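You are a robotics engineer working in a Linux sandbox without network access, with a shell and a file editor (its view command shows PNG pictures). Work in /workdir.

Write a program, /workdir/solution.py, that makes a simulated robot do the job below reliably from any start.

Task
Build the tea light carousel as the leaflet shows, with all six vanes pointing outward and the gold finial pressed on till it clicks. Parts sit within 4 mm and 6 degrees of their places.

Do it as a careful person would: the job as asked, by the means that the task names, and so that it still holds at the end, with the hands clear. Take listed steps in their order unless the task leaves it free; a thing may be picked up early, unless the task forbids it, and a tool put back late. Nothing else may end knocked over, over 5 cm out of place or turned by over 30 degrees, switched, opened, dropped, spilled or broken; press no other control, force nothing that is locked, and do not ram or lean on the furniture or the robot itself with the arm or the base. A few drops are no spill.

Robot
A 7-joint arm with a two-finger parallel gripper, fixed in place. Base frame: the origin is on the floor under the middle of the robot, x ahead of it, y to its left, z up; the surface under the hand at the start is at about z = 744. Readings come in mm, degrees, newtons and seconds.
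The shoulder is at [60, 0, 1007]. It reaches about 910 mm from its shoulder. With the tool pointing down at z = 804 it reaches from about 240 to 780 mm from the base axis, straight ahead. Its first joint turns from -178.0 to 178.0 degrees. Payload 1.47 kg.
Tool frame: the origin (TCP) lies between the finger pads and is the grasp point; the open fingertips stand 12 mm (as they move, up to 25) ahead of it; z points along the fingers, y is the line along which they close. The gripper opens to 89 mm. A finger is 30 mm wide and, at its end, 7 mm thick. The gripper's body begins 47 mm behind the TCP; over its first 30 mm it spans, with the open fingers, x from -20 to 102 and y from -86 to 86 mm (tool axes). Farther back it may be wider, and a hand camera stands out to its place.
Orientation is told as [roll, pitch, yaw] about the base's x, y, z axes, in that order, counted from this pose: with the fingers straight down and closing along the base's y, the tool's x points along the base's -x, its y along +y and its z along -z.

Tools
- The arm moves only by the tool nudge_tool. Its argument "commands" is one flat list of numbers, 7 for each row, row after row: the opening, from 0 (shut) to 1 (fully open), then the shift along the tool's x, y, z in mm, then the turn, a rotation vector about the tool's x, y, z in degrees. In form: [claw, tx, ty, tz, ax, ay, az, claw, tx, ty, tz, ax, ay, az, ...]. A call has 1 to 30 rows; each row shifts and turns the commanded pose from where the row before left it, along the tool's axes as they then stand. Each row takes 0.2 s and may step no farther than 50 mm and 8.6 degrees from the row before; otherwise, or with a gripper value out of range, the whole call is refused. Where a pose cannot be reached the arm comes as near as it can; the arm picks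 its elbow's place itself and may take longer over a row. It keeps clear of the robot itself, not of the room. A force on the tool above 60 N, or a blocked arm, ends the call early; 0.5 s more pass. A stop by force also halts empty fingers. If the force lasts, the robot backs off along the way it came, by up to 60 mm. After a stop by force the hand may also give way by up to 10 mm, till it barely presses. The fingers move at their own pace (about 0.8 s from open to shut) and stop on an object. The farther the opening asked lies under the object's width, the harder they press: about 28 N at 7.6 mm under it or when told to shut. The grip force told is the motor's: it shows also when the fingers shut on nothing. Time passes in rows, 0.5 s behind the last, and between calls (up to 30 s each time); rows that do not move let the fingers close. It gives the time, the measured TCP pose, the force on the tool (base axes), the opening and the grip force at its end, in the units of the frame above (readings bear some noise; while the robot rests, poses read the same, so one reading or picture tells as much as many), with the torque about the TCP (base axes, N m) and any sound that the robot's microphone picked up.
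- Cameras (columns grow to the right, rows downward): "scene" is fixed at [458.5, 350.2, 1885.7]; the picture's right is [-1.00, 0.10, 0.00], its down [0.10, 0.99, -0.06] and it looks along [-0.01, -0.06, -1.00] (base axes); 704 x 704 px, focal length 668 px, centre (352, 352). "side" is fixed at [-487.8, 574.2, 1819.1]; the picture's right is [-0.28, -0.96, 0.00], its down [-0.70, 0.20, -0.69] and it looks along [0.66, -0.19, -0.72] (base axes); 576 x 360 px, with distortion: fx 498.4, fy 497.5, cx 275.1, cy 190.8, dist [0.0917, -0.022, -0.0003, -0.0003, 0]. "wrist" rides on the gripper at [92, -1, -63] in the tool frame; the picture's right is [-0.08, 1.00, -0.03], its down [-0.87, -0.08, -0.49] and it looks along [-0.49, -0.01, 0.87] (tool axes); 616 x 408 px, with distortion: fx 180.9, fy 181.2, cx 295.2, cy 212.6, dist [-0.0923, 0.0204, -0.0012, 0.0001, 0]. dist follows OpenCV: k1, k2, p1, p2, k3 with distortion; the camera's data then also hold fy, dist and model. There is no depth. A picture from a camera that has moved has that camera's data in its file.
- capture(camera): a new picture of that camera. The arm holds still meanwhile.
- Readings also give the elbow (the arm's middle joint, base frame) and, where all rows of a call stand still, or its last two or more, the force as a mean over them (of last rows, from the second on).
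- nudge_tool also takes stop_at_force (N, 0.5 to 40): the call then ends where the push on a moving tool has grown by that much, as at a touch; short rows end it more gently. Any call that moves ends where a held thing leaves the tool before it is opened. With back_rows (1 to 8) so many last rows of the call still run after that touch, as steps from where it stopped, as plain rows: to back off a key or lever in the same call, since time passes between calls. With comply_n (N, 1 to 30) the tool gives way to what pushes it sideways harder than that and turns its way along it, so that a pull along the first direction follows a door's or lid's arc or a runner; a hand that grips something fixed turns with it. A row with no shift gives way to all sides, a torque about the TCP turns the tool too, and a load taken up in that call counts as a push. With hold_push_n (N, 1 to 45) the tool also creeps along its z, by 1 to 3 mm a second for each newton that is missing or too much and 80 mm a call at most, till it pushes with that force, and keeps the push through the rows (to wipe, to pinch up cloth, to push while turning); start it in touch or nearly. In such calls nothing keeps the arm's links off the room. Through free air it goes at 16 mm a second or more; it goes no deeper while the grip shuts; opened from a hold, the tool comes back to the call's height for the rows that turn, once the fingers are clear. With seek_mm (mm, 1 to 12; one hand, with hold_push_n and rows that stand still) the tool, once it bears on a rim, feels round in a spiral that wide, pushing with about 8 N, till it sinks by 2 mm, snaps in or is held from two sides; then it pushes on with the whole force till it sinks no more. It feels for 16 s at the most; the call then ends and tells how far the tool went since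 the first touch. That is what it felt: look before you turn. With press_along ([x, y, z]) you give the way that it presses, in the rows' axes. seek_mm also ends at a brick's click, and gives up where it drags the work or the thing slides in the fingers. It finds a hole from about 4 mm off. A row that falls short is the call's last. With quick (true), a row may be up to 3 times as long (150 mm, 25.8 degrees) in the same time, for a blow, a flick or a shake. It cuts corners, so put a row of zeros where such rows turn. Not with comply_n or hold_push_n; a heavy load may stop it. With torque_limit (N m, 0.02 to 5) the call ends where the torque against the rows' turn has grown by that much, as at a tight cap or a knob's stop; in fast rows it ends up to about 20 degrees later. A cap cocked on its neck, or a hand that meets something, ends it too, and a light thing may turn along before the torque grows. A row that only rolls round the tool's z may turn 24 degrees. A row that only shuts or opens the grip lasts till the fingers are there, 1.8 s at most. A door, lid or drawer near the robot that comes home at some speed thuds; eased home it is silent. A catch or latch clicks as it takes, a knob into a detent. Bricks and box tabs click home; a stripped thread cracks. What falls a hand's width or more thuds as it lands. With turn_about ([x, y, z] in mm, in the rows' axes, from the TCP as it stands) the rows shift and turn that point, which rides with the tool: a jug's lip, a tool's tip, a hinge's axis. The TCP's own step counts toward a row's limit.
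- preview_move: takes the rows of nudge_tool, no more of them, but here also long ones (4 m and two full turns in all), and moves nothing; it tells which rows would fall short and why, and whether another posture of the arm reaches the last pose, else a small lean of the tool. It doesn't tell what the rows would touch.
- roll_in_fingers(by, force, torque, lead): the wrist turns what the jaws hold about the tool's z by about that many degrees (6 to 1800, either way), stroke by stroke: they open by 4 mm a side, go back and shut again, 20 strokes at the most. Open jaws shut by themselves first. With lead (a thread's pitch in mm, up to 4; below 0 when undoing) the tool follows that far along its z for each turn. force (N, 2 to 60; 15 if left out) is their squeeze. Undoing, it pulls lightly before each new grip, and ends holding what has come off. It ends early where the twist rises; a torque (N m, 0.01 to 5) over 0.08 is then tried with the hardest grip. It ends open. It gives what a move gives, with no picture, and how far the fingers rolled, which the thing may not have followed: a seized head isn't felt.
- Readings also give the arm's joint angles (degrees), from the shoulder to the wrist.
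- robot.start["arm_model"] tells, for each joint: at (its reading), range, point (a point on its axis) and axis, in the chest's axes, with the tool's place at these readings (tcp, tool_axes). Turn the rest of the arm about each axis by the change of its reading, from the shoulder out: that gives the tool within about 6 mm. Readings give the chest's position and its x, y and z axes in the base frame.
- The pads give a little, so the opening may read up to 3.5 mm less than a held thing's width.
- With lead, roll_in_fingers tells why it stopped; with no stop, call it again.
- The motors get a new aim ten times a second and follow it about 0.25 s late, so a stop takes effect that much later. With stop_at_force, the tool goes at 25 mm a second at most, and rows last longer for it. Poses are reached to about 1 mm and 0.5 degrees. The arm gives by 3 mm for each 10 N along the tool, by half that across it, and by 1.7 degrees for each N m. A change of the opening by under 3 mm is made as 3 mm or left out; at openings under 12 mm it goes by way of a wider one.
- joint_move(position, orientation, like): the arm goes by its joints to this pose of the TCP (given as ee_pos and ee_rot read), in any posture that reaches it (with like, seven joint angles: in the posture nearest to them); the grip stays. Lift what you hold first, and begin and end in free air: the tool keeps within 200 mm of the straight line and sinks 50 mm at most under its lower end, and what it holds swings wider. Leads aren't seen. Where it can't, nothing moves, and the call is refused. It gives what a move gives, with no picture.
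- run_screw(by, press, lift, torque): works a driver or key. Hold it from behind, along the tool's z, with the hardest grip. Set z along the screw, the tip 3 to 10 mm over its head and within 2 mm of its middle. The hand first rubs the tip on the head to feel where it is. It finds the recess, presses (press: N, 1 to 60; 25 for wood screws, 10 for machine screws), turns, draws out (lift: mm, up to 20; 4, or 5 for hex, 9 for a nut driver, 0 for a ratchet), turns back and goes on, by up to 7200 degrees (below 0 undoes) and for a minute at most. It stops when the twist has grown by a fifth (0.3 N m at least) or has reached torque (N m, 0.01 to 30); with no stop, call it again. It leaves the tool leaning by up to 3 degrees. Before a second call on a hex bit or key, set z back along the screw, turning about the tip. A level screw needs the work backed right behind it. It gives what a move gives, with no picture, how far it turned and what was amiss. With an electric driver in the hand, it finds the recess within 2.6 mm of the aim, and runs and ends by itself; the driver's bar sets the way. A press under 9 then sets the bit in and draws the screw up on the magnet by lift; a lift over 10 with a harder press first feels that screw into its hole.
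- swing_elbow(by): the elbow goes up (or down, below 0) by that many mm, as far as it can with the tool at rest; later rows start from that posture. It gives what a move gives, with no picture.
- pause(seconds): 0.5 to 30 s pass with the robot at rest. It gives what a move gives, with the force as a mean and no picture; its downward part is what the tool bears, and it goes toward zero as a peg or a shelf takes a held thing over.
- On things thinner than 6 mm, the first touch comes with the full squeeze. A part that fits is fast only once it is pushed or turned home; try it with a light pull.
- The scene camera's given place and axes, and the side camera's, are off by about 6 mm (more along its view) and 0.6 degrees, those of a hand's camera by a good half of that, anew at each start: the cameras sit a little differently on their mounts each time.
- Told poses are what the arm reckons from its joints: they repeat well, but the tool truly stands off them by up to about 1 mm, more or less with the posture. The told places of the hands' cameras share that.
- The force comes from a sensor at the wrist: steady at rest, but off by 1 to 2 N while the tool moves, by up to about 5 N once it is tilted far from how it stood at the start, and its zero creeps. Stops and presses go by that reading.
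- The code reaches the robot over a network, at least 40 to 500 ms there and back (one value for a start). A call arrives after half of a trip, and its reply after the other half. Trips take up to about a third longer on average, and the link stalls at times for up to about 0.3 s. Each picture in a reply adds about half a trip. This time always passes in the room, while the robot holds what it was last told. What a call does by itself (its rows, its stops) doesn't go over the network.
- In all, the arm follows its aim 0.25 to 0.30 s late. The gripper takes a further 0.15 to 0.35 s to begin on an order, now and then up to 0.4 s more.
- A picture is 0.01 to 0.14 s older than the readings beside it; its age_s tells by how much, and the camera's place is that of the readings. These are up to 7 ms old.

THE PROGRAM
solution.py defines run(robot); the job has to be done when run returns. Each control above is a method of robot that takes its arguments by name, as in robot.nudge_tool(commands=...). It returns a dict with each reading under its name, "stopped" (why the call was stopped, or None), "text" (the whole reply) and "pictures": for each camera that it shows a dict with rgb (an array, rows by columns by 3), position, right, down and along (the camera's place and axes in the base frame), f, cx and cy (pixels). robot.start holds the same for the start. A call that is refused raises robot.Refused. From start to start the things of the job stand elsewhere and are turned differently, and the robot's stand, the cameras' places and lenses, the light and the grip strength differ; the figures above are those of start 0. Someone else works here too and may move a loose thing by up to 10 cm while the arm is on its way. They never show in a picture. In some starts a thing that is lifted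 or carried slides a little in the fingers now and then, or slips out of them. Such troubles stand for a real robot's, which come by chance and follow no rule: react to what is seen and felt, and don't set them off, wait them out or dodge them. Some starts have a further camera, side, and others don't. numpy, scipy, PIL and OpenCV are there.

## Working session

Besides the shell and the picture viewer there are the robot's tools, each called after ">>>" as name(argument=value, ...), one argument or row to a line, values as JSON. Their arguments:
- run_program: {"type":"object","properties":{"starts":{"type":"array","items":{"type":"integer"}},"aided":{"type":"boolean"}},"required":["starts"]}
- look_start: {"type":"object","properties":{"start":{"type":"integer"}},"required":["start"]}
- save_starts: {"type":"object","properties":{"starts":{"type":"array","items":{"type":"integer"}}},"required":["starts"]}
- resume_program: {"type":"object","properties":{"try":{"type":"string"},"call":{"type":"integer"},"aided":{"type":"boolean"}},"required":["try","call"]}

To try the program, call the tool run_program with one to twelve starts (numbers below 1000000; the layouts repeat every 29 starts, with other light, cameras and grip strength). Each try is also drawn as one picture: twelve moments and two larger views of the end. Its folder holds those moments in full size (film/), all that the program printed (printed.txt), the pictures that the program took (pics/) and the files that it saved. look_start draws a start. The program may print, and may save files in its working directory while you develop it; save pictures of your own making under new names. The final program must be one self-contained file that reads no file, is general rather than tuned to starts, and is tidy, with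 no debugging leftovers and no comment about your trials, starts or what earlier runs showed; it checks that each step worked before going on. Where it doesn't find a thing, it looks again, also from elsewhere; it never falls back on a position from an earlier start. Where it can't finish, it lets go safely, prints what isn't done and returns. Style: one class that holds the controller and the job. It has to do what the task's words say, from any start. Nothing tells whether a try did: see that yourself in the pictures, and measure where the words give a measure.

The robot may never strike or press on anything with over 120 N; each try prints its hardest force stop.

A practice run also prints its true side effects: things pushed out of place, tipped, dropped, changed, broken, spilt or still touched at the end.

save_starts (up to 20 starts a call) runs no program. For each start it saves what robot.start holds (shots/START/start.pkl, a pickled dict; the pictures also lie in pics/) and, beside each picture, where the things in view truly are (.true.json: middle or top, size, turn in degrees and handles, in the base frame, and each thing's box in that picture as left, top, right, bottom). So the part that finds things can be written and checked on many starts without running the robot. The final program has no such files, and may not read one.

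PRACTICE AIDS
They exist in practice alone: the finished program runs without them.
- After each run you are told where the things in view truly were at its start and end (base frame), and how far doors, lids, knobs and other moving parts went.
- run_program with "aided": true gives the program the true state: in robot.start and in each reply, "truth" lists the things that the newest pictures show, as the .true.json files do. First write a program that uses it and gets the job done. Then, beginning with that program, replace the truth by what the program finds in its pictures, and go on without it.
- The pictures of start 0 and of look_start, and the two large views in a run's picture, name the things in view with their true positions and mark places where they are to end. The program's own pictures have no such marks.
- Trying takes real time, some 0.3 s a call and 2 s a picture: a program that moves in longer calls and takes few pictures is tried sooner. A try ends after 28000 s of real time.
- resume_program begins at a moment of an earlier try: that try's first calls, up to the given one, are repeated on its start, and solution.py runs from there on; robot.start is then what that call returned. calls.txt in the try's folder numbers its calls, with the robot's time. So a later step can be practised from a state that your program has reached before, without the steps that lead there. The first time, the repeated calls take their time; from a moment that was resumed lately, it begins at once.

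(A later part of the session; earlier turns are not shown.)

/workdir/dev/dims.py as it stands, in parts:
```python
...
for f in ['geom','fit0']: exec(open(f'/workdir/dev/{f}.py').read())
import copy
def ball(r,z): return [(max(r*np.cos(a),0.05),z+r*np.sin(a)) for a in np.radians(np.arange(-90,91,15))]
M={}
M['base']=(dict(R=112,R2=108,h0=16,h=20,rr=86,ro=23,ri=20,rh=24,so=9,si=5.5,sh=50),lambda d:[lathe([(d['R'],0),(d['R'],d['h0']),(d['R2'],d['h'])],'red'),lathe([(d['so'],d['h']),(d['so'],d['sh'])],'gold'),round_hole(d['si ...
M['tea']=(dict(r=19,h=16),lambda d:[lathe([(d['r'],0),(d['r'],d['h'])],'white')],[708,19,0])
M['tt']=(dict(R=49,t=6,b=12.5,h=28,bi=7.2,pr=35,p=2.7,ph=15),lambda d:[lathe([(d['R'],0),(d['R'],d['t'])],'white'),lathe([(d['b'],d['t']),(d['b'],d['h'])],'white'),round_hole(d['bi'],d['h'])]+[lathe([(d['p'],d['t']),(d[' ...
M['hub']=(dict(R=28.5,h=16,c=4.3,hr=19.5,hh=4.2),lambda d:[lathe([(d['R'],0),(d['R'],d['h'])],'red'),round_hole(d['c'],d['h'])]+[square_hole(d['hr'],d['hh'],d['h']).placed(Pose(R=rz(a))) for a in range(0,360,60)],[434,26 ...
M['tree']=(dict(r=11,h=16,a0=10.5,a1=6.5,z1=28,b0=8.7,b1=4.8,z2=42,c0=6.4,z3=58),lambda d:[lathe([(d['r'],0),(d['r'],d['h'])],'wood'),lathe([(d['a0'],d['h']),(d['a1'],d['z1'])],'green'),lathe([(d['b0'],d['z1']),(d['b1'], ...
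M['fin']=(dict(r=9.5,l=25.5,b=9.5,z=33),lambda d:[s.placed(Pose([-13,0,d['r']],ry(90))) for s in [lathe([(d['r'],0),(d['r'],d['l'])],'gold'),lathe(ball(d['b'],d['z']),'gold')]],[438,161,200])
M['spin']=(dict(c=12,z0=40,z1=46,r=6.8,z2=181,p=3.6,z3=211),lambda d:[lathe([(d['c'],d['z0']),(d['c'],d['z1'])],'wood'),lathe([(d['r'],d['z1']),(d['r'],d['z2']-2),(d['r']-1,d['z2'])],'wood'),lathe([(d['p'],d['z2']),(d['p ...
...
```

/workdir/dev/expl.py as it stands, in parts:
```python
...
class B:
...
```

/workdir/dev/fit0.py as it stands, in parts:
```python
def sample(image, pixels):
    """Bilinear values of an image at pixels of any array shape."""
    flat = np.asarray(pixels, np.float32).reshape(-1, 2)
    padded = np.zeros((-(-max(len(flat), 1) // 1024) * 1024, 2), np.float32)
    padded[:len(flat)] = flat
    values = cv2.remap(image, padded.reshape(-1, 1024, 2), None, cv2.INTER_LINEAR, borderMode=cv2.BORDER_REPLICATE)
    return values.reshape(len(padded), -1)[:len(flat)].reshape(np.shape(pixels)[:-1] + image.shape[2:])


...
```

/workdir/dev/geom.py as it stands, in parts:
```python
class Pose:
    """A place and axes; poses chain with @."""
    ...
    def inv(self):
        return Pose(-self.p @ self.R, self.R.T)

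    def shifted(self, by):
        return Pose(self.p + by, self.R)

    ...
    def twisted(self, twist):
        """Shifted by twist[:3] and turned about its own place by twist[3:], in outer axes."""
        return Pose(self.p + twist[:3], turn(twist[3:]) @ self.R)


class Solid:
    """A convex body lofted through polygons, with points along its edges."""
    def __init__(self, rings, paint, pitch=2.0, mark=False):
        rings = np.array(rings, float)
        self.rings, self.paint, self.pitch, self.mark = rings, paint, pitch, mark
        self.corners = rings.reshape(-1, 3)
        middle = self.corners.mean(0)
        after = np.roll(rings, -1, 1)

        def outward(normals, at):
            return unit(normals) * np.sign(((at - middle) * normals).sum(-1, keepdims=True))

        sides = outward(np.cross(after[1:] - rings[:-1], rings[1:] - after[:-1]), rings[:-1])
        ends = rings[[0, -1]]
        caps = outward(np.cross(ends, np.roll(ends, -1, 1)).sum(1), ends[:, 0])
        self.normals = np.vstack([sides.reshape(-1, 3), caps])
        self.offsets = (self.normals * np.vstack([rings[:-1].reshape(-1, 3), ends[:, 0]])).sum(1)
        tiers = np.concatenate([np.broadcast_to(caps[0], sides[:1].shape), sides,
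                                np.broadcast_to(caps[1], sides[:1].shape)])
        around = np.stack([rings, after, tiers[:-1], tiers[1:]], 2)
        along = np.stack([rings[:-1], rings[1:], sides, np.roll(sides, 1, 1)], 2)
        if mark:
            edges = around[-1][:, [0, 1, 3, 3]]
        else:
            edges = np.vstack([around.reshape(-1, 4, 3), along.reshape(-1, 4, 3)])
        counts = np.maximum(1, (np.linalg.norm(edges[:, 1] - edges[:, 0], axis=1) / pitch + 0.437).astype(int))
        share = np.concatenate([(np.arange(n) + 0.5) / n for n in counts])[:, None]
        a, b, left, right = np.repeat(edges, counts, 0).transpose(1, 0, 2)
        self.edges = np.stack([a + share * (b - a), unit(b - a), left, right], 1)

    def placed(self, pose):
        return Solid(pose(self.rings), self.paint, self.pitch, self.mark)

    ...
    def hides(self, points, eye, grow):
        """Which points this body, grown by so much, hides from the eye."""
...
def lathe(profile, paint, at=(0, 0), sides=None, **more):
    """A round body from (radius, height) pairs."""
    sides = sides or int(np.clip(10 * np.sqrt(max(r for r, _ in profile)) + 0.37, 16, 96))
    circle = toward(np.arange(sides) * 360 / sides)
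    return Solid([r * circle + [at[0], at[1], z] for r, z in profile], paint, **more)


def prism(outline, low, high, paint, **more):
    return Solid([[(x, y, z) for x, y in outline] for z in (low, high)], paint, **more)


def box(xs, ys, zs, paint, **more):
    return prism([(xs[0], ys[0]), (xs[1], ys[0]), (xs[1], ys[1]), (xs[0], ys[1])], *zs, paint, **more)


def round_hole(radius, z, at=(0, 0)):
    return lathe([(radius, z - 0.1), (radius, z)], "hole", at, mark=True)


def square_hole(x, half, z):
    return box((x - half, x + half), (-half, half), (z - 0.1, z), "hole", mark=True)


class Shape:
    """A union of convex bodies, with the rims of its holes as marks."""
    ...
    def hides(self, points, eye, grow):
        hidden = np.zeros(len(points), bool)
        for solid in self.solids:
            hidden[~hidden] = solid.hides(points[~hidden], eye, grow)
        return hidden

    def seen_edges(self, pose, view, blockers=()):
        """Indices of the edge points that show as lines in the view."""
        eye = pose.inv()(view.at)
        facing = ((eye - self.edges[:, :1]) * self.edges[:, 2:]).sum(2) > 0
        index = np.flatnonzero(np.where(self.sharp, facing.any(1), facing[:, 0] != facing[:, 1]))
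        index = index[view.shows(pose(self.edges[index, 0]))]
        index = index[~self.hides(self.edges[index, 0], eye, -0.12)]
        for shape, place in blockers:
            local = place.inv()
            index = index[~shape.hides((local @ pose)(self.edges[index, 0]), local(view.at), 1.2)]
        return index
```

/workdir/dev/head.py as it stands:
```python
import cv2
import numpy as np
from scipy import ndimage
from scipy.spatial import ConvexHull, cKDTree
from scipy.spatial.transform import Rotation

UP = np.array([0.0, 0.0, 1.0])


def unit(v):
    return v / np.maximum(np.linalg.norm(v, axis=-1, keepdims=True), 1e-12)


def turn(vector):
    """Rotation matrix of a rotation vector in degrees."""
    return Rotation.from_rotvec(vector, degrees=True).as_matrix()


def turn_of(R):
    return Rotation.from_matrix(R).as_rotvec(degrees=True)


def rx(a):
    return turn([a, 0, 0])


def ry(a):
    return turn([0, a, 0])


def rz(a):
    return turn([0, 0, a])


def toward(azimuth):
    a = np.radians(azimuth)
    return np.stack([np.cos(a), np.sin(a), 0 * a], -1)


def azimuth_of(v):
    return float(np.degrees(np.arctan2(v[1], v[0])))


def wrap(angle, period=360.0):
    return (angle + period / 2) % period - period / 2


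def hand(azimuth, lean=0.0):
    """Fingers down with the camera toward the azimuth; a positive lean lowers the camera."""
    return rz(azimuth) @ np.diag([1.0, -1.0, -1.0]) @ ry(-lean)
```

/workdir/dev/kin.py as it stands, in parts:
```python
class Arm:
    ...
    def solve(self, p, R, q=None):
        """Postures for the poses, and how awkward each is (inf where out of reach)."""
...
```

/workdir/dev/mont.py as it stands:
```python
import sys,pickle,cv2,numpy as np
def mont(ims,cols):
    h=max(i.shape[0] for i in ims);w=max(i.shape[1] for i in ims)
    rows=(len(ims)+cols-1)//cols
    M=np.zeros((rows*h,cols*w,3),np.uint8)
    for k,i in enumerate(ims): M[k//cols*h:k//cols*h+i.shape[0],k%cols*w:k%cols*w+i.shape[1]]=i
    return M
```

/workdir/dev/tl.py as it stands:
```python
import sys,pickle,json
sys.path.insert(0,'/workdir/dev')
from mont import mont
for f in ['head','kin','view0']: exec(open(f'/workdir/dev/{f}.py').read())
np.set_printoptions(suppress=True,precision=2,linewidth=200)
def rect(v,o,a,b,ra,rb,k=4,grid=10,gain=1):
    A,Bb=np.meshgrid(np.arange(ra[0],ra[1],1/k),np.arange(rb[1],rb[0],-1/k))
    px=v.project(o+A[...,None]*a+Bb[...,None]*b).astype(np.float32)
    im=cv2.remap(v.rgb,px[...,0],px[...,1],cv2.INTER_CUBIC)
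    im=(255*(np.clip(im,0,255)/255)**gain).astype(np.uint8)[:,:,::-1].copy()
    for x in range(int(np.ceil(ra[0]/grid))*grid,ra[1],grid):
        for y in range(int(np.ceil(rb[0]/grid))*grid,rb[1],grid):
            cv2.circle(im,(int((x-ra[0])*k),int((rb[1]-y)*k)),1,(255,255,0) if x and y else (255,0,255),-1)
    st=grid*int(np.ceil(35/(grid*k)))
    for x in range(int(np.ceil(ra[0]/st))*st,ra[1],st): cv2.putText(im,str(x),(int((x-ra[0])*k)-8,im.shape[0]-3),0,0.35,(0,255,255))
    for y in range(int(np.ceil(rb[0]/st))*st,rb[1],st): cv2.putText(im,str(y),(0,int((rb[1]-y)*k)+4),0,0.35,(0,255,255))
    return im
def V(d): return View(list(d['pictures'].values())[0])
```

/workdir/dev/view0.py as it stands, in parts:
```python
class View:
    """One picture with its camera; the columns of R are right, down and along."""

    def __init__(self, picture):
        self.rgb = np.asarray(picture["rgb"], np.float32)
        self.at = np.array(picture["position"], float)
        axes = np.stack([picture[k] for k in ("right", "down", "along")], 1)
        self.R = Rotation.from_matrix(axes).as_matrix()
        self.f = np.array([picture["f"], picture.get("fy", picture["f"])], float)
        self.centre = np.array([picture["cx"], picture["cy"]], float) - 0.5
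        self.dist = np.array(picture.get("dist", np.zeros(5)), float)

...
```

View /workdir/v/a.png

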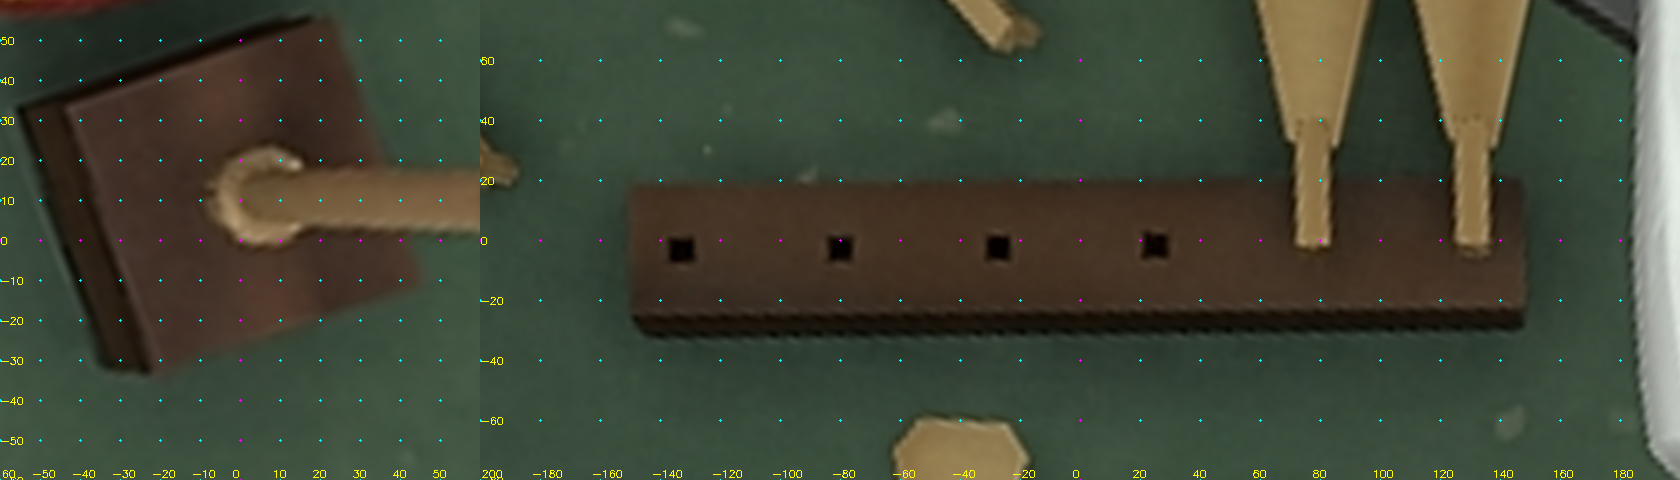

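```bash
cd /workdir; python3 - <<'E'
exec(open('dev/tl.py').read())
import collections
C=collections.defaultdict(list)
for i in range(20):
    st=pickle.load(open(f'shots/{i}/start.pkl','rb'))
    for cam in ('scene','wrist'):
        v=View(st['pictures'][cam]);T=json.load(open(f'shots/{i}/pics/000_{cam}.true.json'))['things']
        im=cv2.GaussianBlur(v.rgb,(0,0),0.7)+4
        a=np.log(im[...,0]/im[...,1]);b=np.log(im[...,2]/im[...,1]);l=im[...,1]
        g=(a<-0.08)&(b<0.05)&(l>35); tab=np.array([np.median(a[g]),np.median(b[g]),np.median(l[g])]);C[cam,'table'].append(tab)
        for t in T:
            if 'box' not in t: continue
            x0,y0,x1,y1=t['box'];sl=np.s_[max(y0,0):y1+1,max(x0,0):x1+1];A,B,L=a[sl].ravel(),b[sl].ravel(),l[sl].ravel()
            if len(A)<30: continue
            n=t['name'].split()[-1]
            key={'tree':-A-B,'light':L,'turntable':L,'vane':L,'spindle':L,'base':A,'hub':A}[n]
            k=key>=np.percentile(key,{'tree':85,'vane':75,'spindle':90}.get(n,45))
            C[cam,n].append([np.median(A[k]),np.median(B[k]),np.median(L[k])/tab[2],np.median(A[k])-tab[0],np.median(B[k])-tab[1]])
for k in sorted(C,key=lambda k:k[::-1]): print(k,len(C[k]),*np.percentile(C[k],[0 if k[1]=='table' else 5,50,100 if k[1]=='table' else 95],axis=0).T)
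E
```

```text
('scene', 'base') 20 [0.58 0.79 1.03] [-0.24 -0.05  0.07] [0.56 0.69 1.22] [0.78 0.99 1.23] [0.04 0.23 0.55]
('wrist', 'base') 20 [0.8  1.01 1.12] [-0.3  -0.1   0.04] [0.5  0.59 0.69] [1.01 1.19 1.3 ] [-0.11  0.16  0.32]
('scene', 'hub') 19 [0.59 0.77 0.98] [-0.26 -0.08  0.06] [0.62 0.79 1.05] [0.69 1.01 1.14] [0.07 0.2  0.51]
('wrist', 'hub') 17 [0.41 0.85 1.14] [-0.36 -0.13 -0.03] [0.49 0.61 1.14] [0.58 1.11 1.33] [-0.15  0.07  0.25]
('scene', 'light') 79 [0.   0.06 0.15] [-0.2  -0.11 -0.04] [2.03 2.45 3.01] [0.17 0.23 0.5 ] [0.06 0.16 0.55]
('wrist', 'light') 76 [-0.1   0.    0.15] [-0.19 -0.11 -0.06] [1.1  2.26 2.86] [0.01 0.21 0.27] [0.01 0.14 0.25]
('scene', 'spindle') 19 [0.06 0.22 0.27] [-0.39 -0.3  -0.02] [1.26 1.46 1.99] [0.21 0.38 0.64] [-0.13 -0.01  0.36]
('wrist', 'spindle') 19 [-0.02  0.13  0.25] [-0.43 -0.31 -0.08] [1.15 1.35 2.36] [0.18 0.32 0.4 ] [-0.17 -0.01  0.14]
('scene', 'table') 20 [-0.38 -0.2  -0.09] [-0.77 -0.25 -0.14] [ 68.64  83.64 103.49]
('wrist', 'table') 20 [-0.31 -0.18 -0.09] [-0.37 -0.27 -0.11] [ 66.28  88.58 120.52]
('scene', 'tree') 79 [-0.78 -0.68 -0.47] [-0.91 -0.73 -0.62] [0.75 1.05 1.26] [-0.6  -0.5  -0.16] [-0.65 -0.46 -0.08]
('wrist', 'tree') 74 [-0.75 -0.65 -0.44] [-0.82 -0.67 -0.52] [0.8  1.02 1.26] [-0.54 -0.44 -0.3 ] [-0.52 -0.4  -0.28]
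('scene', 'turntable') 18 [-0.    0.05  0.16] [-0.18 -0.08  0.01] [1.93 2.21 2.62] [0.19 0.22 0.5 ] [0.1  0.19 0.55]
('wrist', 'turntable') 19 [-0.04  0.05  0.14] [-0.13 -0.09 -0.03] [1.86 2.13 2.4 ] [0.19 0.24 0.28] [0.09 0.17 0.25]
('scene', 'vane') 79 [0.09 0.2  0.29] [-0.43 -0.32 -0.15] [1.52 1.8  2.38] [0.3  0.36 0.65] [-0.2  -0.05  0.35]
('wrist', 'vane') 67 [0.08 0.16 0.28] [-0.41 -0.33 -0.23] [1.34 1.66 2.03] [0.29 0.36 0.43] [-0.19 -0.07  0.01]
```

```bash
cd /workdir; cat > dev/col.py <<'E'
exec(open('/workdir/dev/tl.py').read())
PAINTS = [
    ("table", (-0.20, -0.24, 0.00), (0.07, 0.10, 0.25)),
    ("table", (-0.14, -0.27, -0.45), (0.08, 0.12, 0.35)),
    ("green", (-0.68, -0.74, 0.00), (0.17, 0.19, 0.40)),
    ("red", (0.95, -0.08, -0.55), (0.24, 0.15, 0.45)),
    ("red", (0.60, -0.06, 0.05), (0.12, 0.09, 0.22)),
    ("wood", (0.19, -0.34, 0.55), (0.07, 0.09, 0.25)),
    ("wood", (0.25, -0.50, 0.15), (0.07, 0.10, 0.28)),
    ("brown", (0.35, -0.24, -0.35), (0.11, 0.14, 0.36)),
    ("gold", (0.27, -1.15, 0.20), (0.11, 0.35, 0.50)),
    ("white", (0.04, -0.10, 0.75), (0.05, 0.07, 0.28)),
    ("grey", (0.00, -0.08, -0.40), (0.08, 0.10, 0.70)),
]
COL=dict(table=(40,70,40),green=(0,255,0),red=(0,0,255),wood=(255,128,0),brown=(128,0,128),gold=(0,255,255),white=(255,255,255),grey=(90,90,90))
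def feat(rgb):
    im=np.log(cv2.GaussianBlur(rgb,(0,0),0.7)+4)
    return np.dstack([im[...,0]-im[...,1],im[...,2]-im[...,1],im[...,1]])
def lab(v):
    F=feat(v.rgb);a,b,l=F.transpose(2,0,1)
    g=(a<-0.05)&(b<0.0)&(b>-0.5)&(l>3.5);L=np.median(l[g])
    w=(l>L+0.55)&(np.abs(a-0.04)<0.2)&(np.abs(b+0.1)<0.2)&(v.rgb.max(2)<250)
    wb=np.median(F[w],0)[:2]-[0.04,-0.08];tb=np.median(F[g],0)[:2]
    print(wb,tb,tb-wb)
    F=F-[*wb,L]
    ll=np.stack([-0.5*(((F-m)/s)**2).sum(2)-np.log(s).sum() for n,m,s in PAINTS],2)
    return np.array([COL[p[0]] for p in PAINTS],np.uint8)[ll.argmax(2)]
ims=[]
for i in [0,1,9,10,12,14,16,19]:
    st=pickle.load(open(f'shots/{i}/start.pkl','rb'));ims.append(cv2.resize(lab(View(st['pictures']['scene'])),(470,470),interpolation=cv2.INTER_AREA))
S=pickle.load(open('runs/002_start0/shots.pkl','rb'))
cv2.imwrite('v/a.png',np.vstack([mont(ims,4),mont([cv2.resize(lab(V(S[i][1])),(470,311),interpolation=cv2.INTER_AREA) for i in (5,9,13,19)],4)]))
E
python3 dev/col.py
```

```text
[-0.03 -0.08] [-0.22 -0.33] [-0.19 -0.24]
[0.05 0.03] [-0.11 -0.18] [-0.16 -0.21]
[ 0.12 -0.12] [-0.06 -0.34] [-0.18 -0.22]
[0.04 0.03] [-0.16 -0.16] [-0.2 -0.2]
[-0.02 -0.06] [-0.16 -0.25] [-0.14 -0.19]
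[ 0.13 -0.11] [-0.06 -0.39] [-0.19 -0.28]
[ 0.09 -0.04] [-0.07 -0.16] [-0.16 -0.11]
[-0.04  0.03] [-0.21 -0.17] [-0.17 -0.21]
[ 0.01 -0.05] [-0.17 -0.35] [-0.18 -0.3 ]
[ 0.03 -0.09] [-0.16 -0.35] [-0.19 -0.26]
[ 0.02 -0.05] [-0.17 -0.36] [-0.19 -0.31]
[ 0.03 -0.1 ] [-0.17 -0.36] [-0.2  -0.26]
```

View /workdir/v/a.png

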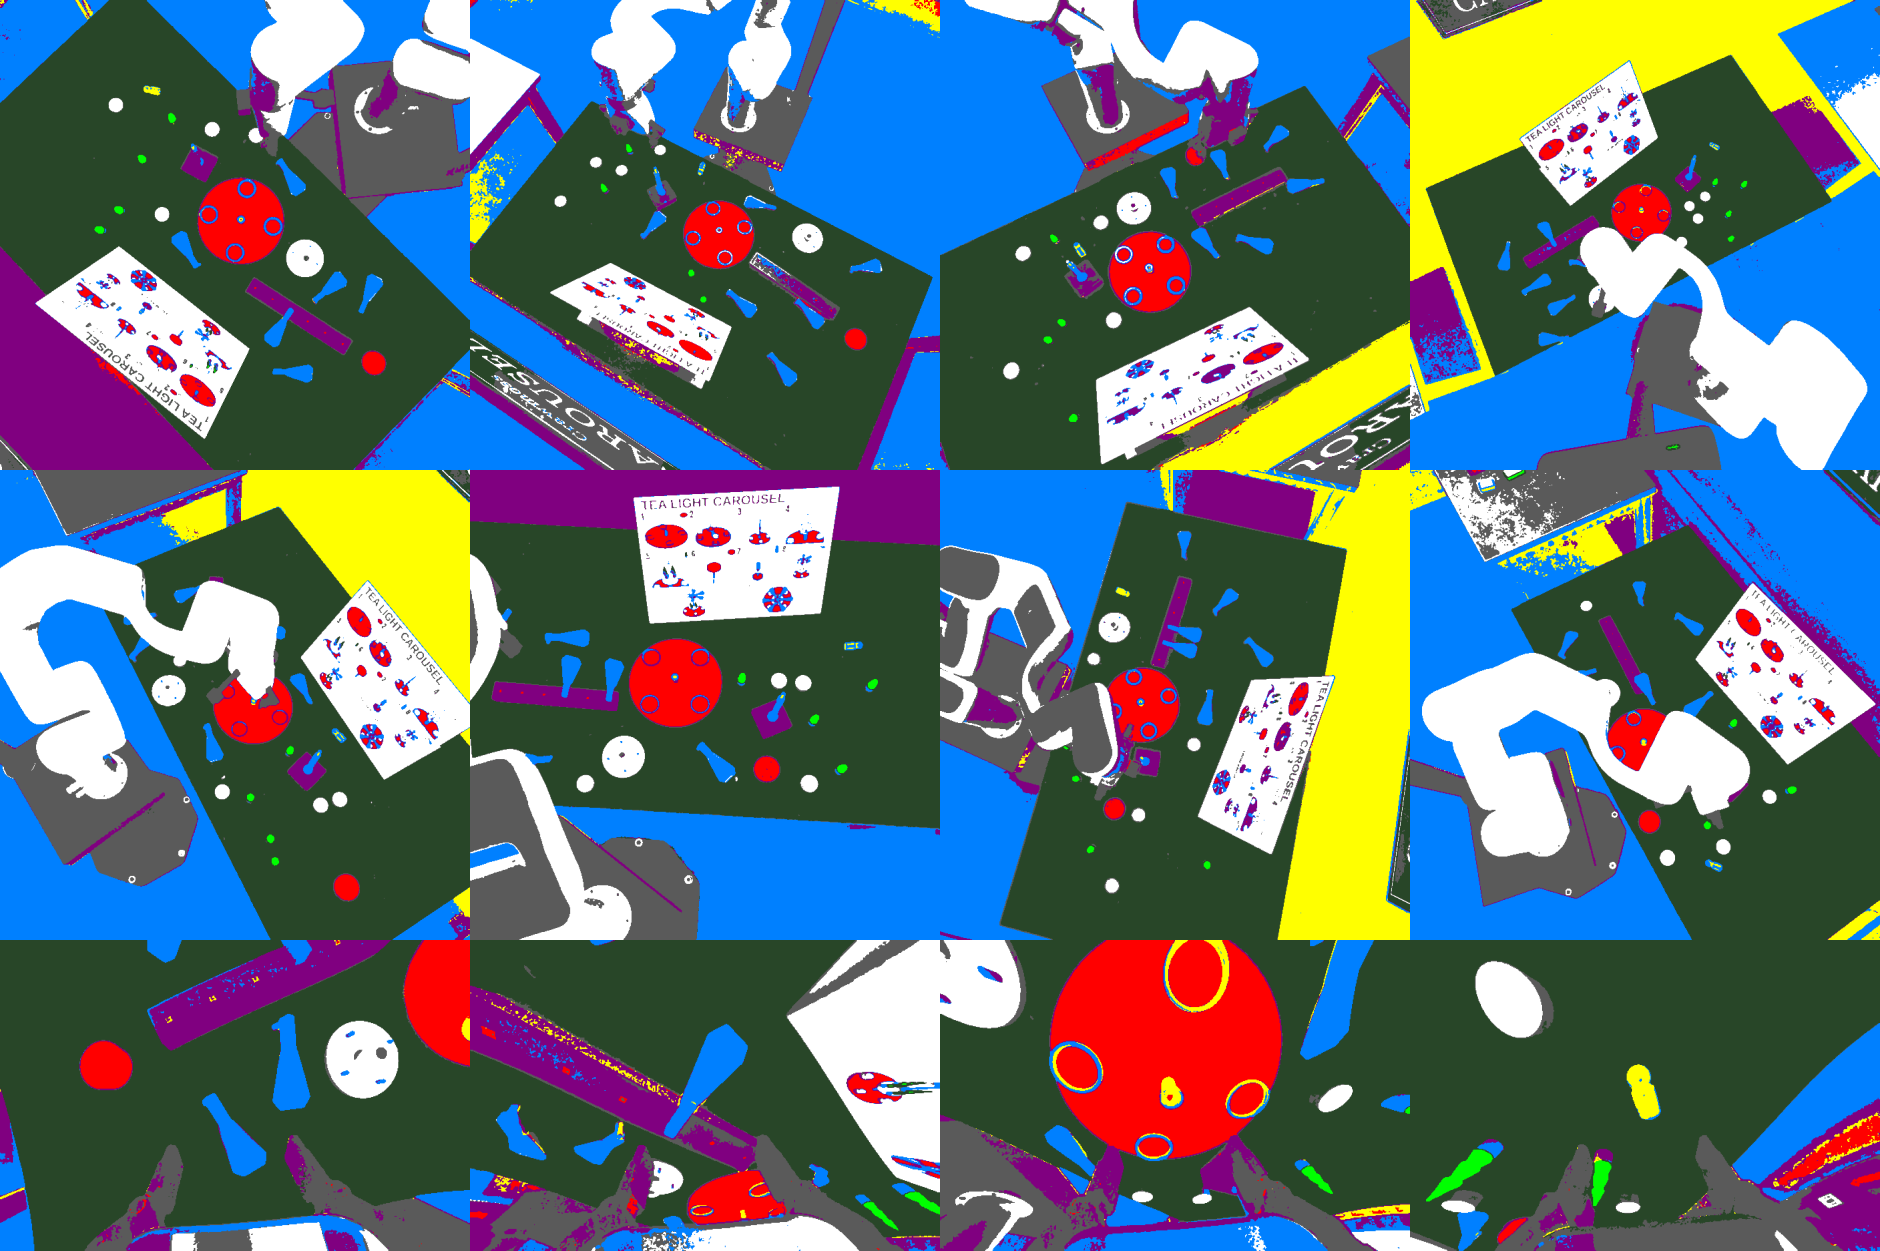

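```bash
cd /workdir; cat > dev/shapes.py <<'E'
def ball(radius, z):
    return [(max(radius * np.cos(a), 0.05), z + radius * np.sin(a)) for a in np.radians(np.arange(-90, 91, 15))]


def resting(z=0.0, pitch=0.0, roll=0.0):
    return Pose([0, 0, z], ry(pitch) @ rx(roll))


class Kind:
    """One sort of thing: its shape, its main colour and the ways in which it can lie.

    period is the turn about its own z that leaves it unchanged, 0 for any turn."""

    def __init__(self, name, scale, parts, paint, count=1, period=0, rests=(resting(),), face=None):
        self.name, self.paint, self.count, self.period = name, paint, count, period
        self.shape = Shape(parts, scale)
        self.rests = [Pose(rest.p * scale, rest.R) for rest in rests]
        painted = Shape(face, scale).solids if face else [s for s in self.shape.solids if s.paint == paint]
        self.face = [np.vstack([s.corners, s.edges[::7, 0]]) for s in painted]


def make_kinds(scale):
    """The kit and the things around it, in mm for a base of 224 mm."""
    quarters = toward(np.arange(0, 360, 90))
    base = [lathe([(112, 0), (112, 16.5), (109.3, 19.7)], "red"),
            lathe([(9, 19.7), (9, SOCKET_TOP)], "gold"), round_hole(5.95, SOCKET_TOP)]
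    for at in RING_ORBIT * quarters:
        base += [lathe([(23.05, 19.7), (23.05, 24.5)], "gold", at), round_hole(20.6, 24.5, at)]
    spindle = [lathe([(3, -34), (4, -32), (4, 0)], "gold"), lathe([(12, 0), (12, COLLAR_TOP)], "wood"),
               lathe([(7, COLLAR_TOP), (7, SHAFT_TOP - 2), (6, SHAFT_TOP)], "wood", pitch=3),
               lathe([(3.9, SHAFT_TOP), (3.9, PIN_TOP - 2), (2.9, PIN_TOP)], "gold")]
    turntable = [lathe([(48.9, 0), (48.9, DISC_TOP)], "white"), lathe([(13, DISC_TOP), (13, 27.7)], "white"),
                 round_hole(7.5, 27.7)]
    turntable += [lathe([(2.9, DISC_TOP), (2.9, PEG_TOP - 1), (2.3, PEG_TOP)], "wood", at)
                  for at in PEG_ORBIT * quarters]
    tree = [lathe([(10.95, 0), (10.95, 16)], "wood"), lathe([(10.65, 16), (6, 29.7)], "green"),
            lathe([(8.9, 29.7), (3.95, 43.7)], "green"), lathe([(6.8, 43.7), (0.6, 58)], "green")]
    hub = [lathe([(28.5, 0), (28.5, HUB_TOP)], "red")]
    hub += [square_hole(HOLE_ORBIT, half, z).placed(Pose(R=rz(a)))
            for a in range(0, 360, 60) for half, z in ((4.65, HUB_TOP), (3.5, HUB_TOP - 1.3))]
    finial = [lathe([(9.95, 0), (9.95, 24), (5.4, 26.8)], "gold"), lathe(ball(9.65, FINIAL_TOP - 9.65), "gold")]
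    square = np.array([(-1, -1, 0), (1, -1, 0), (1, 1, 0), (-1, 1, 0)])
    blade = [(31.4, -9), (88.1, -22.8), (100, -14.9), (100, 14.9), (88.1, 22.8), (31.4, 9)]
    vane = [box((-4.9, 37.1), (-5, 5), (-STEM_HALF, STEM_HALF), "wood"),
            Solid([half * square - z * UP for half, z in ((2.3, VANE_PEG), (3, VANE_PEG - 1), (3, STEM_HALF))], "wood"),
            prism(blade, -1, 1, "wood").placed(Pose(R=rx(30)))]
    leaflet, sheet = ([Solid([[(0, y, 0), (156, y, 257), (x, y, z)] for y in (-212, 212)], "white", pitch=10)]
                      for x, z in ((290, 0), (157, 256)))
    kinds = [
        Kind("leaflet", 1.0, leaflet, "white", period=360, face=sheet),
        Kind("base", scale, base, "red", period=90),
        Kind("rack", scale, [box((-150, 150), (-22, 22), (-13, 13), "brown", pitch=4)], "brown", period=180,
             rests=(resting(13), resting(22, roll=90))),
        Kind("block", scale, [box((-35.5, 35.5), (-35.5, 35.5), (0, BLOCK_TOP), "brown")], "brown", period=90),
        Kind("turntable", scale, turntable, "white", period=90),
        Kind("hub", scale, hub, "red", period=60),
        Kind("spindle", scale, spindle, "wood", rests=(resting(BLOCK_TOP), resting(12.2, 92.1))),
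        Kind("vane", scale, vane, "wood", 6, 360,
             (resting(18.6, 10, -29), resting(16.6, 7.4, -41), resting(32, 2), resting(7.8, 4, 150))),
        Kind("tea light", scale, [lathe([(18.95, 0), (18.95, 15.4)], "white")], "white", 4,
             face=[lathe([(18.95, 14), (18.95, 15.4)], "white")]),
        Kind("tree", scale, tree, "green", 4, rests=(resting(), resting(12, 95))),
        Kind("finial", scale, finial, "gold", rests=(resting(9.95, 90), resting())),
    ]
    return {kind.name: kind for kind in kinds}


def tip_ahead(opening):
    """How far the fingertips stand ahead of the TCP; they swing on 55 mm links."""
    return np.sqrt(55**2 - (opening / 2 - 9) ** 2) - 29.9


@lru_cache(maxsize=None)
def gripper_shape(opening):
    """Fingers, links and body in the tool frame."""
    half, tip = opening / 2, tip_ahead(opening)
    swing = np.arcsin((half - 9) / 55) + np.radians(26.5)
    inner = [(half + 1, tip - 41), (half + 15, tip - 41), (half + 16, tip - 50), (27, -77), (13, -77)]
    outer = [(half + 15, tip - 42), (half + 31, tip - 56), (35 + 58 * np.sin(swing), 58 * np.cos(swing) - 91), (38, -96)]
    parts = []
    for side in (1, -1):
        parts += [box((-15, 15), (side * half, side * (half + 6.5)), (tip - 41, tip), "grey"),
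                  box((-8, 8), (side * (half + 6), side * (half + 13)), (tip - 44, tip - 12), "grey")]
        parts += [Solid([[(x, side * y, z) for y, z in outline] for x in (-width, width)], "grey")
                  for outline, width in ((inner, 15), (outer, 7))]
    parts.append(Solid([[(-x, -52, z), (x, -52, z), (x, 52, z), (-x, 52, z)] for x, z in ((21, -45), (38, -150))], "white"))
    parts.append(box((-56, -28), (-27, 27), (-122, -80), "grey"))
    return Shape(parts)


def skin(solids, pitch=7.0):
    """Points all over the surfaces of convex bodies."""
    points = []
    for solid in solids:
        spans = [np.arange(lo + 1, hi, pitch) for lo, hi in zip(solid.corners.min(0), solid.corners.max(0))]
        grid = np.stack(np.meshgrid(*spans), -1).reshape(-1, 3)
        depth = grid @ solid.normals.T - solid.offsets
        nearest, depth = depth.argmax(1), depth.max(1)
        shell = (depth < 0) & (depth > -pitch)
        creases = solid.edges[(solid.edges[:, 2] * solid.edges[:, 3]).sum(1) < 0.82, 0]
        points += [(grid - depth[:, None] * solid.normals[nearest])[shell], solid.corners, creases[::3]]
    return np.vstack(points)


class Thing:
    """A thing on the table; its pose is None while it is not known."""

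    def __init__(self, kind):
        self.kind = kind
        self.pose = None
        self.seen_close = False
        self.parent = None
        self.slot = None
E
cat > dev/consts.py <<'E'
FINGERS_DOWN = np.diag([-1.0, 1.0, -1.0])
FULL_OPENING = 88.8

# The kit's measures in mm for a base of 224 mm, each from its part's own origin.
BASE_TOP, RING_TOP, SOCKET_TOP, RING_ORBIT = 19.7, 24.5, 49.5, 85.0
COLLAR_TOP, SHAFT_TOP, PIN_TOP, BLOCK_TOP = 7.0, 141.6, 171.1, 40.0
DISC_TOP, PEG_TOP, PEG_ORBIT = 5.9, 14.6, 35.0
HUB_TOP, HOLE_ORBIT, FINIAL_TOP = 15.8, 20.0, 44.9
STEM_HALF, VANE_PEG = 5.9, 19.4

# Colour classes: mean and spread of log(R/G), log(B/G) and log(G), each taken against the table's.
PAINTS = [
    ("table", (0.00, 0.00, 0.00), (0.06, 0.09, 0.25)),
    ("table", (0.04, -0.03, -0.45), (0.07, 0.11, 0.35)),
    ("green", (-0.47, -0.46, 0.00), (0.17, 0.19, 0.45)),
    ("red", (1.15, 0.18, -0.55), (0.24, 0.17, 0.45)),
    ("red", (0.78, 0.18, 0.05), (0.13, 0.11, 0.22)),
    ("wood", (0.37, -0.09, 0.55), (0.07, 0.10, 0.25)),
    ("wood", (0.43, -0.24, 0.15), (0.07, 0.11, 0.28)),
    ("brown", (0.53, 0.02, -0.35), (0.12, 0.15, 0.36)),
    ("gold", (0.45, -0.85, 0.20), (0.12, 0.35, 0.50)),
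    ("white", (0.22, 0.15, 0.75), (0.05, 0.08, 0.28)),
    ("grey", (0.18, 0.15, -0.40), (0.07, 0.10, 0.70)),
]
E
cat > dev/view.py <<'E'
def sample(image, pixels):
    """Bilinear values of an image at pixels of any array shape."""
    flat = np.asarray(pixels, np.float32).reshape(-1, 2)
    padded = np.zeros((-(-max(len(flat), 1) // 1024) * 1024, 2), np.float32)
    padded[:len(flat)] = flat
    values = cv2.remap(image, padded.reshape(-1, 1024, 2), None, cv2.INTER_LINEAR, borderMode=cv2.BORDER_REPLICATE)
    return values.reshape(len(padded), -1)[:len(flat)].reshape(np.shape(pixels)[:-1] + image.shape[2:])


def crop(image, corner, size):
    """A window of an image, with zeros beyond its border."""
    shift = np.array([[1, 0, -corner[0]], [0, 1, -corner[1]]], float)
    return cv2.warpAffine(image, shift, (int(size[0]), int(size[1])), flags=cv2.INTER_NEAREST)


def grown(mask, by):
    return cv2.dilate(mask.astype(np.uint8), cv2.getStructuringElement(cv2.MORPH_ELLIPSE, (2 * by + 1,) * 2)) > 0


class View:
    """One picture with its camera; the columns of R are right, down and along."""

    def __init__(self, picture):
        self.rgb = np.asarray(picture["rgb"], np.float32)
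        self.size = np.array(self.rgb.shape[1::-1])
        self.at = np.array(picture["position"], float)
        self.R = Rotation.from_matrix(np.stack([picture[k] for k in ("right", "down", "along")], 1)).as_matrix()
        self.f = np.array([picture["f"], picture.get("fy", picture["f"])], float)
        self.centre = np.array([picture["cx"], picture["cy"]], float) - 0.5
        self.dist = np.array(picture.get("dist", np.zeros(5)), float)
        radii = np.linspace(0, 3, 301)
        bent = radii * (1 + radii**2 * (self.dist[0] + radii**2 * (self.dist[1] + radii**2 * self.dist[4])))
        sound = np.cumprod((np.gradient(bent, radii) > 0.3) & (bent < 0.9 * self.size.max() / self.f[0])) > 0
        self.widest = radii[sound][-1]
        self.close = False
        self.robot = []

    def moved(self, pose):
        other = copy.copy(self)
        other.at, other.R = pose.p, pose.R
        return other

    def project(self, points):
        c = (points - self.at) @ self.R
        depth = np.maximum(c[..., 2], np.hypot(c[..., 0], c[..., 1]) / 6 + 1e-6)
        x, y = c[..., 0] / depth, c[..., 1] / depth
        k1, k2, p1, p2, k3 = self.dist
        r2 = np.minimum(x * x + y * y, self.widest**2)
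        k = 1 + r2 * (k1 + r2 * (k2 + r2 * k3))
        bent = np.stack([x * k + 2 * p1 * x * y + p2 * (r2 + 2 * x * x),
                         y * k + p1 * (r2 + 2 * y * y) + 2 * p2 * x * y], -1)
        return bent * self.f + self.centre

    def rays(self, pixels):
        bent = ((np.asarray(pixels, float) - self.centre) / self.f).reshape(-1, 1, 2)
        xy = cv2.undistortPointsIter(bent, np.eye(3), self.dist, None, None, (cv2.TERM_CRITERIA_COUNT, 20, 0))[:, 0]
        return unit(np.c_[xy, np.ones(len(xy))] @ self.R.T)

    def on_level(self, pixels, z):
        """Where the pixels' rays come down to a height; far away for those that do not."""
        rays = self.rays(pixels)
        return self.at + rays * (abs(self.at[2] - z) / np.maximum(-rays[:, 2:], 1e-3))

    def shows(self, points, border=4):
        pixels = self.project(points)
        ahead = (points - self.at) @ self.R[:, 2] > 8
        return ahead & ((pixels >= border) & (pixels < self.size - 1 - border)).all(-1)

    def pixels_per_mm(self, point):
        return self.f[0] / max((point - self.at) @ self.R[:, 2], 40)

    @cached_property
    def paints(self):
        """For each colour class, how likely each pixel is of it."""
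        logs = np.log(cv2.GaussianBlur(self.rgb, (0, 0), 0.7) + 4)
        tones = np.dstack([logs[..., 0] - logs[..., 1], logs[..., 2] - logs[..., 1], logs[..., 1]])
        some = tones[::3, ::3].reshape(-1, 3)
        green = some[(some[:, 0] + 0.35 * some[:, 1] < -0.11) & (some[:, 1] > -0.55) & (some[:, 2] > 3.4)]
        tones -= np.median(green, 0) if len(green) > 200 else np.array([-0.18, -0.25, 4.45], np.float32)
        odds = {}
        for name, mean, spread in PAINTS:
            away = (((tones - np.float32(mean)) / np.float32(spread)) ** 2).sum(2)
            odds[name] = odds.get(name, 0) + (1 + away / 12) ** -7.5 / np.float32(np.prod(spread))
        total = sum(odds.values()) + 1e-12
        paints = {name: odd / total for name, odd in odds.items()}
        near_gold = np.minimum(1, 4 * cv2.GaussianBlur(paints["gold"], (0, 0), 2.5))
        paints["gold"] = paints["gold"] + paints["wood"] * near_gold
        return paints

    def outline(self, bodies, pose, pad=0):
        """The mask of convex bodies, given by their points, and the pixel of its corner."""
        hulls = [np.clip(self.project(pose(points)), -200, self.size + 200) for points in bodies]
        corner = np.floor(np.vstack(hulls).min(0)).astype(int) - pad
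        size = np.ceil(np.vstack(hulls).max(0)).astype(int) + pad + 1 - corner
        fine = np.zeros(3 * size[::-1], np.uint8)
        for hull in hulls:
            cv2.fillConvexPoly(fine, cv2.convexHull(np.round(3 * (hull - corner) + 1).astype(np.int32)), 1)
        return fine[1::3, 1::3] > 0, corner

    def covered_by(self, shape, pose, grow):
        mask, corner = self.outline([np.vstack([s.corners, s.edges[::5, 0]]) for s in shape.solids], pose, grow)
        return crop(grown(mask, grow).astype(np.uint8), -corner, self.size) > 0

    def slide(self, kind, pose, likeness, reach):
        """Slides a thing on its level to where its colour fills its outline best; gives the score too."""
        middle = pose(np.vstack(kind.face).mean(0))
        zoom = self.pixels_per_mm(middle)
        rim, reach = int(np.clip(4 * zoom, 2, 6)), int(np.ceil(reach * zoom))
        mask, corner = self.outline(kind.face, pose, rim)
        ring = grown(mask, rim) & ~mask
        kernel = (mask / max(mask.sum(), 1) - 0.7 * ring / max(ring.sum(), 1)).astype(np.float32)
        window = crop(likeness, corner - reach, np.array(mask.shape[::-1]) + 2 * reach)
        _, score, _, best = cv2.minMaxLoc(cv2.matchTemplate(window, kernel, cv2.TM_CCORR))
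        pixel = self.project(middle)
        before, after = self.on_level([pixel, pixel + best - reach], middle[2])
        return score, pose.shifted((after - before) * [1, 1, 0])

    def match_edges(self, points, tangents, reach):
        """For model edge points: the picture's nearest edge as an offset along a normal, a weight, a polarity."""
        pixels = self.project(points)
        along = unit(self.project(points + 0.2 * tangents) - pixels)
        across = along[:, ::-1] * [1, -1]
        span = np.ceil(2 * reach + 1.5)
        steps = np.arange(-span, span + 0.1, 0.5)
        grid = (pixels[:, None, None] + steps[:, None, None] * across[:, None, None]
                + np.array([-1.0, 0, 1])[:, None] * along[:, None, None])
        colours = sample(self.rgb, grid).mean(2)
        change = colours[:, 2:] - colours[:, :-2]
        grey = change.mean(2)
        slope = np.sqrt(grey**2 + 2 * ((change - grey[..., None]) ** 2).sum(2))
        steps, before, here, after = steps[2:-2], slope[:, :-2], slope[:, 1:-1], slope[:, 2:]
        merit = np.where((here >= before) & (here > after), here / (here + 15), 0) * np.exp(-0.5 * (steps / reach) ** 2)
        peak = np.arange(len(points)), merit.argmax(1)
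        a, b, c = before[peak], here[peak], after[peak]
        offset = steps[peak[1]] + 0.25 * np.clip((c - a) / np.maximum(2 * b - a - c, 1e-6), -1, 1)
        weight = np.clip((b - 3) / 9, 0, 1) * (merit[peak] > 0)
        pairs = cKDTree(pixels).query_pairs(4.0, output_type="ndarray")
        i, j = pairs.T
        apart = np.abs(((pixels[i] - pixels[j]) * across[i]).sum(1))
        alone = np.ones(len(points))
        alone[pairs[(np.abs((along[i] * along[j]).sum(1)) > 0.9) & (apart > 0.8) & (apart < 2.8)]] = 0.3
        return offset, across, weight, alone, grey[:, 1:-1][peak] / np.maximum(b, 1e-6)

    def edge_motion(self, points, across, pivot):
        """Pixels that edge points move along their normals for a twist of their body."""
        pixels = self.project(points)
        pull = np.stack([((self.project(points + 0.01 * e) - pixels) * across).sum(1) / 0.01 for e in np.eye(3)], 1)
        return np.hstack([pull, np.radians(np.cross(points - pivot, pull))])

    def fit(self, shape, pose, spread, blockers=(), prior=None, reaches=(3, 2, 1.5, 1, 1)):
        """Lays a shape's edges on the picture's; spread is how far each twist may stray from the prior."""
        prior = prior or pose
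        stiffness = np.diag(1 / np.append(spread, 0.2) ** 2)
        support, information, index = 0.0, stiffness, None
        for step, reach in enumerate(reaches):
            if step % 2 == 0:
                index = shape.seen_edges(pose, self, [*self.robot, *blockers])
            if len(index) < 12:
                return Fit(pose, 0.0, np.linalg.inv(stiffness)[:6, :6])
            points = pose(shape.edges[index, 0])
            offset, across, weight, alone, polarity = self.match_edges(points, shape.edges[index, 1] @ pose.R.T, reach)
            support = float((alone * weight * np.exp(-((offset / 0.8) ** 2))).sum() / (alone.sum() + 5))
            weight = alone * weight / (1 + (offset / (0.6 * reach)) ** 2) ** 2
            weight *= 4 * min(1, 80 / max(weight.sum(), 1))
            J = np.c_[self.edge_motion(points, across, pose.p), polarity]
            strayed = np.r_[pose.p - prior.p, turn_of(pose.R @ prior.R.T), 0]
            information = J.T @ (J * weight[:, None]) + stiffness
            pose = pose.twisted(np.linalg.solve(information, J.T @ (weight * offset) - stiffness @ strayed)[:6])
        return Fit(pose, support, np.linalg.inv(information)[:6, :6])

    def best_turn(self, kind, pose, blockers):
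        """The turn of a round thing about its axis at which its holes, pegs or rings show."""
        shape, scores = kind.shape, []
        poses = [pose @ Pose(R=rz(a)) for a in np.arange(-kind.period / 2, kind.period / 2, 2.5)]
        for turned in poses:
            index = shape.seen_edges(turned, self, [*self.robot, *blockers], shape.paints != kind.paint)
            if len(index) < 12:
                scores.append(0)
                continue
            offset, _, weight, _, _ = self.match_edges(turned(shape.edges[index, 0]), shape.edges[index, 1] @ turned.R.T, 1.5)
            scores.append((weight * np.exp(-((offset / 1.5) ** 2))).sum() / (len(index) + 10))
        return poses[int(np.argmax(scores))]

    def search(self, kind, likeness, level, near=None, reach=np.inf):
        """Scored poses for a kind of thing at the patches of its colour, the best for each patch and way of lying."""
        count, labels, stats, middles = cv2.connectedComponentsWithStats((likeness > 0.5).astype(np.uint8))
        found = []
        for stat, middle in zip(stats[1:], middles[1:]):
            for rest in kind.rests if stat[cv2.CC_STAT_AREA] >= 12 else ():
                centre = rest(max(kind.face, key=lambda points: np.ptp(points, axis=0).sum()).mean(0))
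                spot = self.on_level([middle], level + centre[2])[0]
                if np.linalg.norm(spot - self.at) > 2500 or near is not None and np.linalg.norm((spot - near)[:2]) > reach:
                    continue

                def lying(yaw):
                    return Pose(spot, rz(yaw)) @ rest.shifted(-centre)

                if not 0.3 < stat[cv2.CC_STAT_AREA] / max(self.outline(kind.face, lying(0))[0].sum(), 1) < 5:
                    continue
                upright = rest.R[2, 2] > 0.9999
                yaws = [0] if upright and kind.name in ROUND else np.arange(0, kind.period if upright else 360, 10)
                tries = [self.slide(kind, lying(yaw), likeness, 4 + 0.4 * kind.shape.radius) for yaw in yaws]
                pose = max(tries, key=lambda scored: scored[0])[1]
                pivot = pose(kind.shape.middle)
                turns = [Pose(pivot, rz(a)) @ pose.shifted(-pivot) for a in ([0] if len(yaws) == 1 else range(-6, 7, 2))]
                found.append(max((self.slide(kind, p, likeness, 8) for p in turns), key=lambda scored: scored[0]))
        return sorted(found, key=lambda scored: -scored[0])
E
python3 - <<'E'
import re
s=open('/workdir/dev/head.py').read()
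s=s.replace('''import cv2
import numpy as np
from scipy import ndimage
from scipy.spatial import ConvexHull, cKDTree
''','''import copy
from collections import namedtuple
from functools import cached_property, lru_cache

import cv2
import numpy as np
from scipy.optimize import least_squares
from scipy.spatial import cKDTree
''').replace("UP = np.array([0.0, 0.0, 1.0])\n","UP = np.array([0.0, 0.0, 1.0])\n"+open('/workdir/dev/consts.py').read()+'''
ROUND = ("base", "turntable", "hub", "spindle", "tea light", "tree", "finial")

Fit = namedtuple("Fit", "pose support covariance")
''')
open('/workdir/dev/head.py','w').write(s)
s=open('/workdir/dev/geom.py').read()
s=s.replace("def seen_edges(self, pose, view, blockers=()):","def seen_edges(self, pose, view, blockers=(), among=True):").replace("np.flatnonzero(np.where(self.sharp, facing.any(1), facing[:, 0] != facing[:, 1]))","np.flatnonzero(among & np.where(self.sharp, facing.any(1), facing[:, 0] != facing[:, 1]))")
s=s.replace('''        hidden = np.zeros(len(points), bool)
        for solid in self.solids:
            hidden[~hidden] = solid.hides(points[~hidden], eye, grow)
''','''        hidden, rays = np.zeros(len(points), bool), unit(points - eye)
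        for solid in self.solids:
            to_middle = solid.middle - eye
            ask = ~hidden & (to_middle @ to_middle - (rays @ to_middle) ** 2 < (solid.radius + 2 * abs(grow)) ** 2)
            if ask.any():
                hidden[ask] = solid.hides(points[ask], eye, grow)
''').replace("        middle = self.corners.mean(0)\n","        self.middle = middle = self.corners.mean(0)\n        self.radius = np.linalg.norm(self.corners - middle, axis=1).max()\n")
open('/workdir/dev/geom.py','w').write(s)
s=open('/workdir/dev/tl.py').read().replace("['head','kin','view0']","['head','geom','shapes','kin','view']")
open('/workdir/dev/tl.py','w').write(s)
E
rm dev/consts.py
cat > dev/t1.py <<'E'
exec(open('/workdir/dev/tl.py').read())
import time
K=make_kinds(0.965);ims=[]
for i in [0,1,3,8,9,16]:
    t0=time.time()
    st=pickle.load(open(f'shots/{i}/start.pkl','rb'));v=View(st['pictures']['scene'])
    tb=cv2.morphologyEx((v.paints['table']>0.5).astype(np.uint8),cv2.MORPH_OPEN,np.ones((9,9)))
    on=np.zeros_like(tb);cv2.fillConvexPoly(on,cv2.convexHull(cv2.findNonZero(tb)),1);free=np.ones(tb.shape,bool)
    im=v.rgb[:,:,::-1].astype(np.uint8).copy();out=[]
    for k in K.values():
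        L=v.paints[k.paint]*(free if k.name=='leaflet' else free&(on>0));got=[]
        for sc,p in v.search(k,L,740):
            c=p(k.shape.middle)
            if any(np.linalg.norm(v.project(c)-v.project(q))<0.6*k.shape.radius*v.pixels_per_mm(c) for s,q in got): continue
            got.append((sc,c))
            if len(got)<=k.count and sc>0.4:
                if k.name not in('rack','block'): free&=~v.covered_by(k.shape,p,1)
                for q in v.project(p(k.shape.edges[k.shape.seen_edges(p,v),0])): im[int(round(q[1])),int(round(q[0]))]=(255,255,0)
        out.append(k.name[:4]+' '+' '.join('%.2f'%s for s,c in got[:k.count])+'|'+' '.join('%.2f'%s for s,c in got[k.count:k.count+1]))
    print(i,'%.1fs'%(time.time()-t0),'; '.join(out));ims.append(im[60:660,40:660])
cv2.imwrite('v/a.png',mont(ims[1::2],3))
E
export OMP_NUM_THREADS=1; python3 dev/t1.py
```

```text
0 2.0s leaf 0.55|0.43; base 0.81|; rack 0.49|0.17; bloc 0.64|0.26; turn 0.86|; hub 0.91|; spin 0.53|0.52; vane 0.86 0.85 0.83 0.83 0.79 0.63|; tea  0.91 0.90 0.88 0.74|; tree 0.92 0.91 0.89 0.87|; fini 0.88|
1 2.3s leaf 0.59|0.47; base 0.65|; rack |; bloc 0.14|0.14; turn 0.78|0.52; hub 0.90|; spin 0.67|0.65; vane 0.82 0.81 0.74 0.74 0.72 0.54|0.39; tea  0.86 0.85 0.82 0.80|0.40; tree 0.89 0.84|; fini 0.85|0.29
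3 1.5s leaf 0.76|0.45; base 0.81|; rack 0.61|0.12; bloc 0.46|0.30; turn 0.85|0.40; hub 0.95|; spin 0.56|0.49; vane 0.87 0.84 0.81 0.80 0.80 0.78|; tea  0.88 0.88 0.88 0.87|; tree 0.93 0.91 0.90 0.82|; fini 0.88|
8 1.5s leaf 0.70|0.41; base 0.68|; rack 0.76|0.18; bloc 0.63|0.40; turn 0.64|0.47; hub 0.94|; spin 0.69|0.68; vane 0.83 0.82 0.82 0.79 0.77|; tea  0.89 0.88 0.88 0.87|0.41; tree 0.94 0.92 0.90 0.88|; fini 0.90|
9 2.2s leaf 0.71|0.41; base 0.42|; rack 0.34|; bloc 0.25|; turn 0.80|; hub 0.33|; spin 0.59|0.56; vane 0.83 0.83 0.81 0.80 0.80 0.40|0.38; tea  0.85 0.83 0.83 0.79|0.32; tree 0.79 0.78 0.77 0.76|; fini 0.83|0.46
16 1.5s leaf 0.60|0.29; base 0.56|; rack 0.51|; bloc 0.38|0.32; turn 0.75|0.24; hub |; spin 0.60|0.48; vane 0.86 0.86 0.84 0.75 0.61 0.49|0.48; tea  0.73 0.65 0.56|; tree 0.84 0.83 0.83|; fini 0.88|0.51
```

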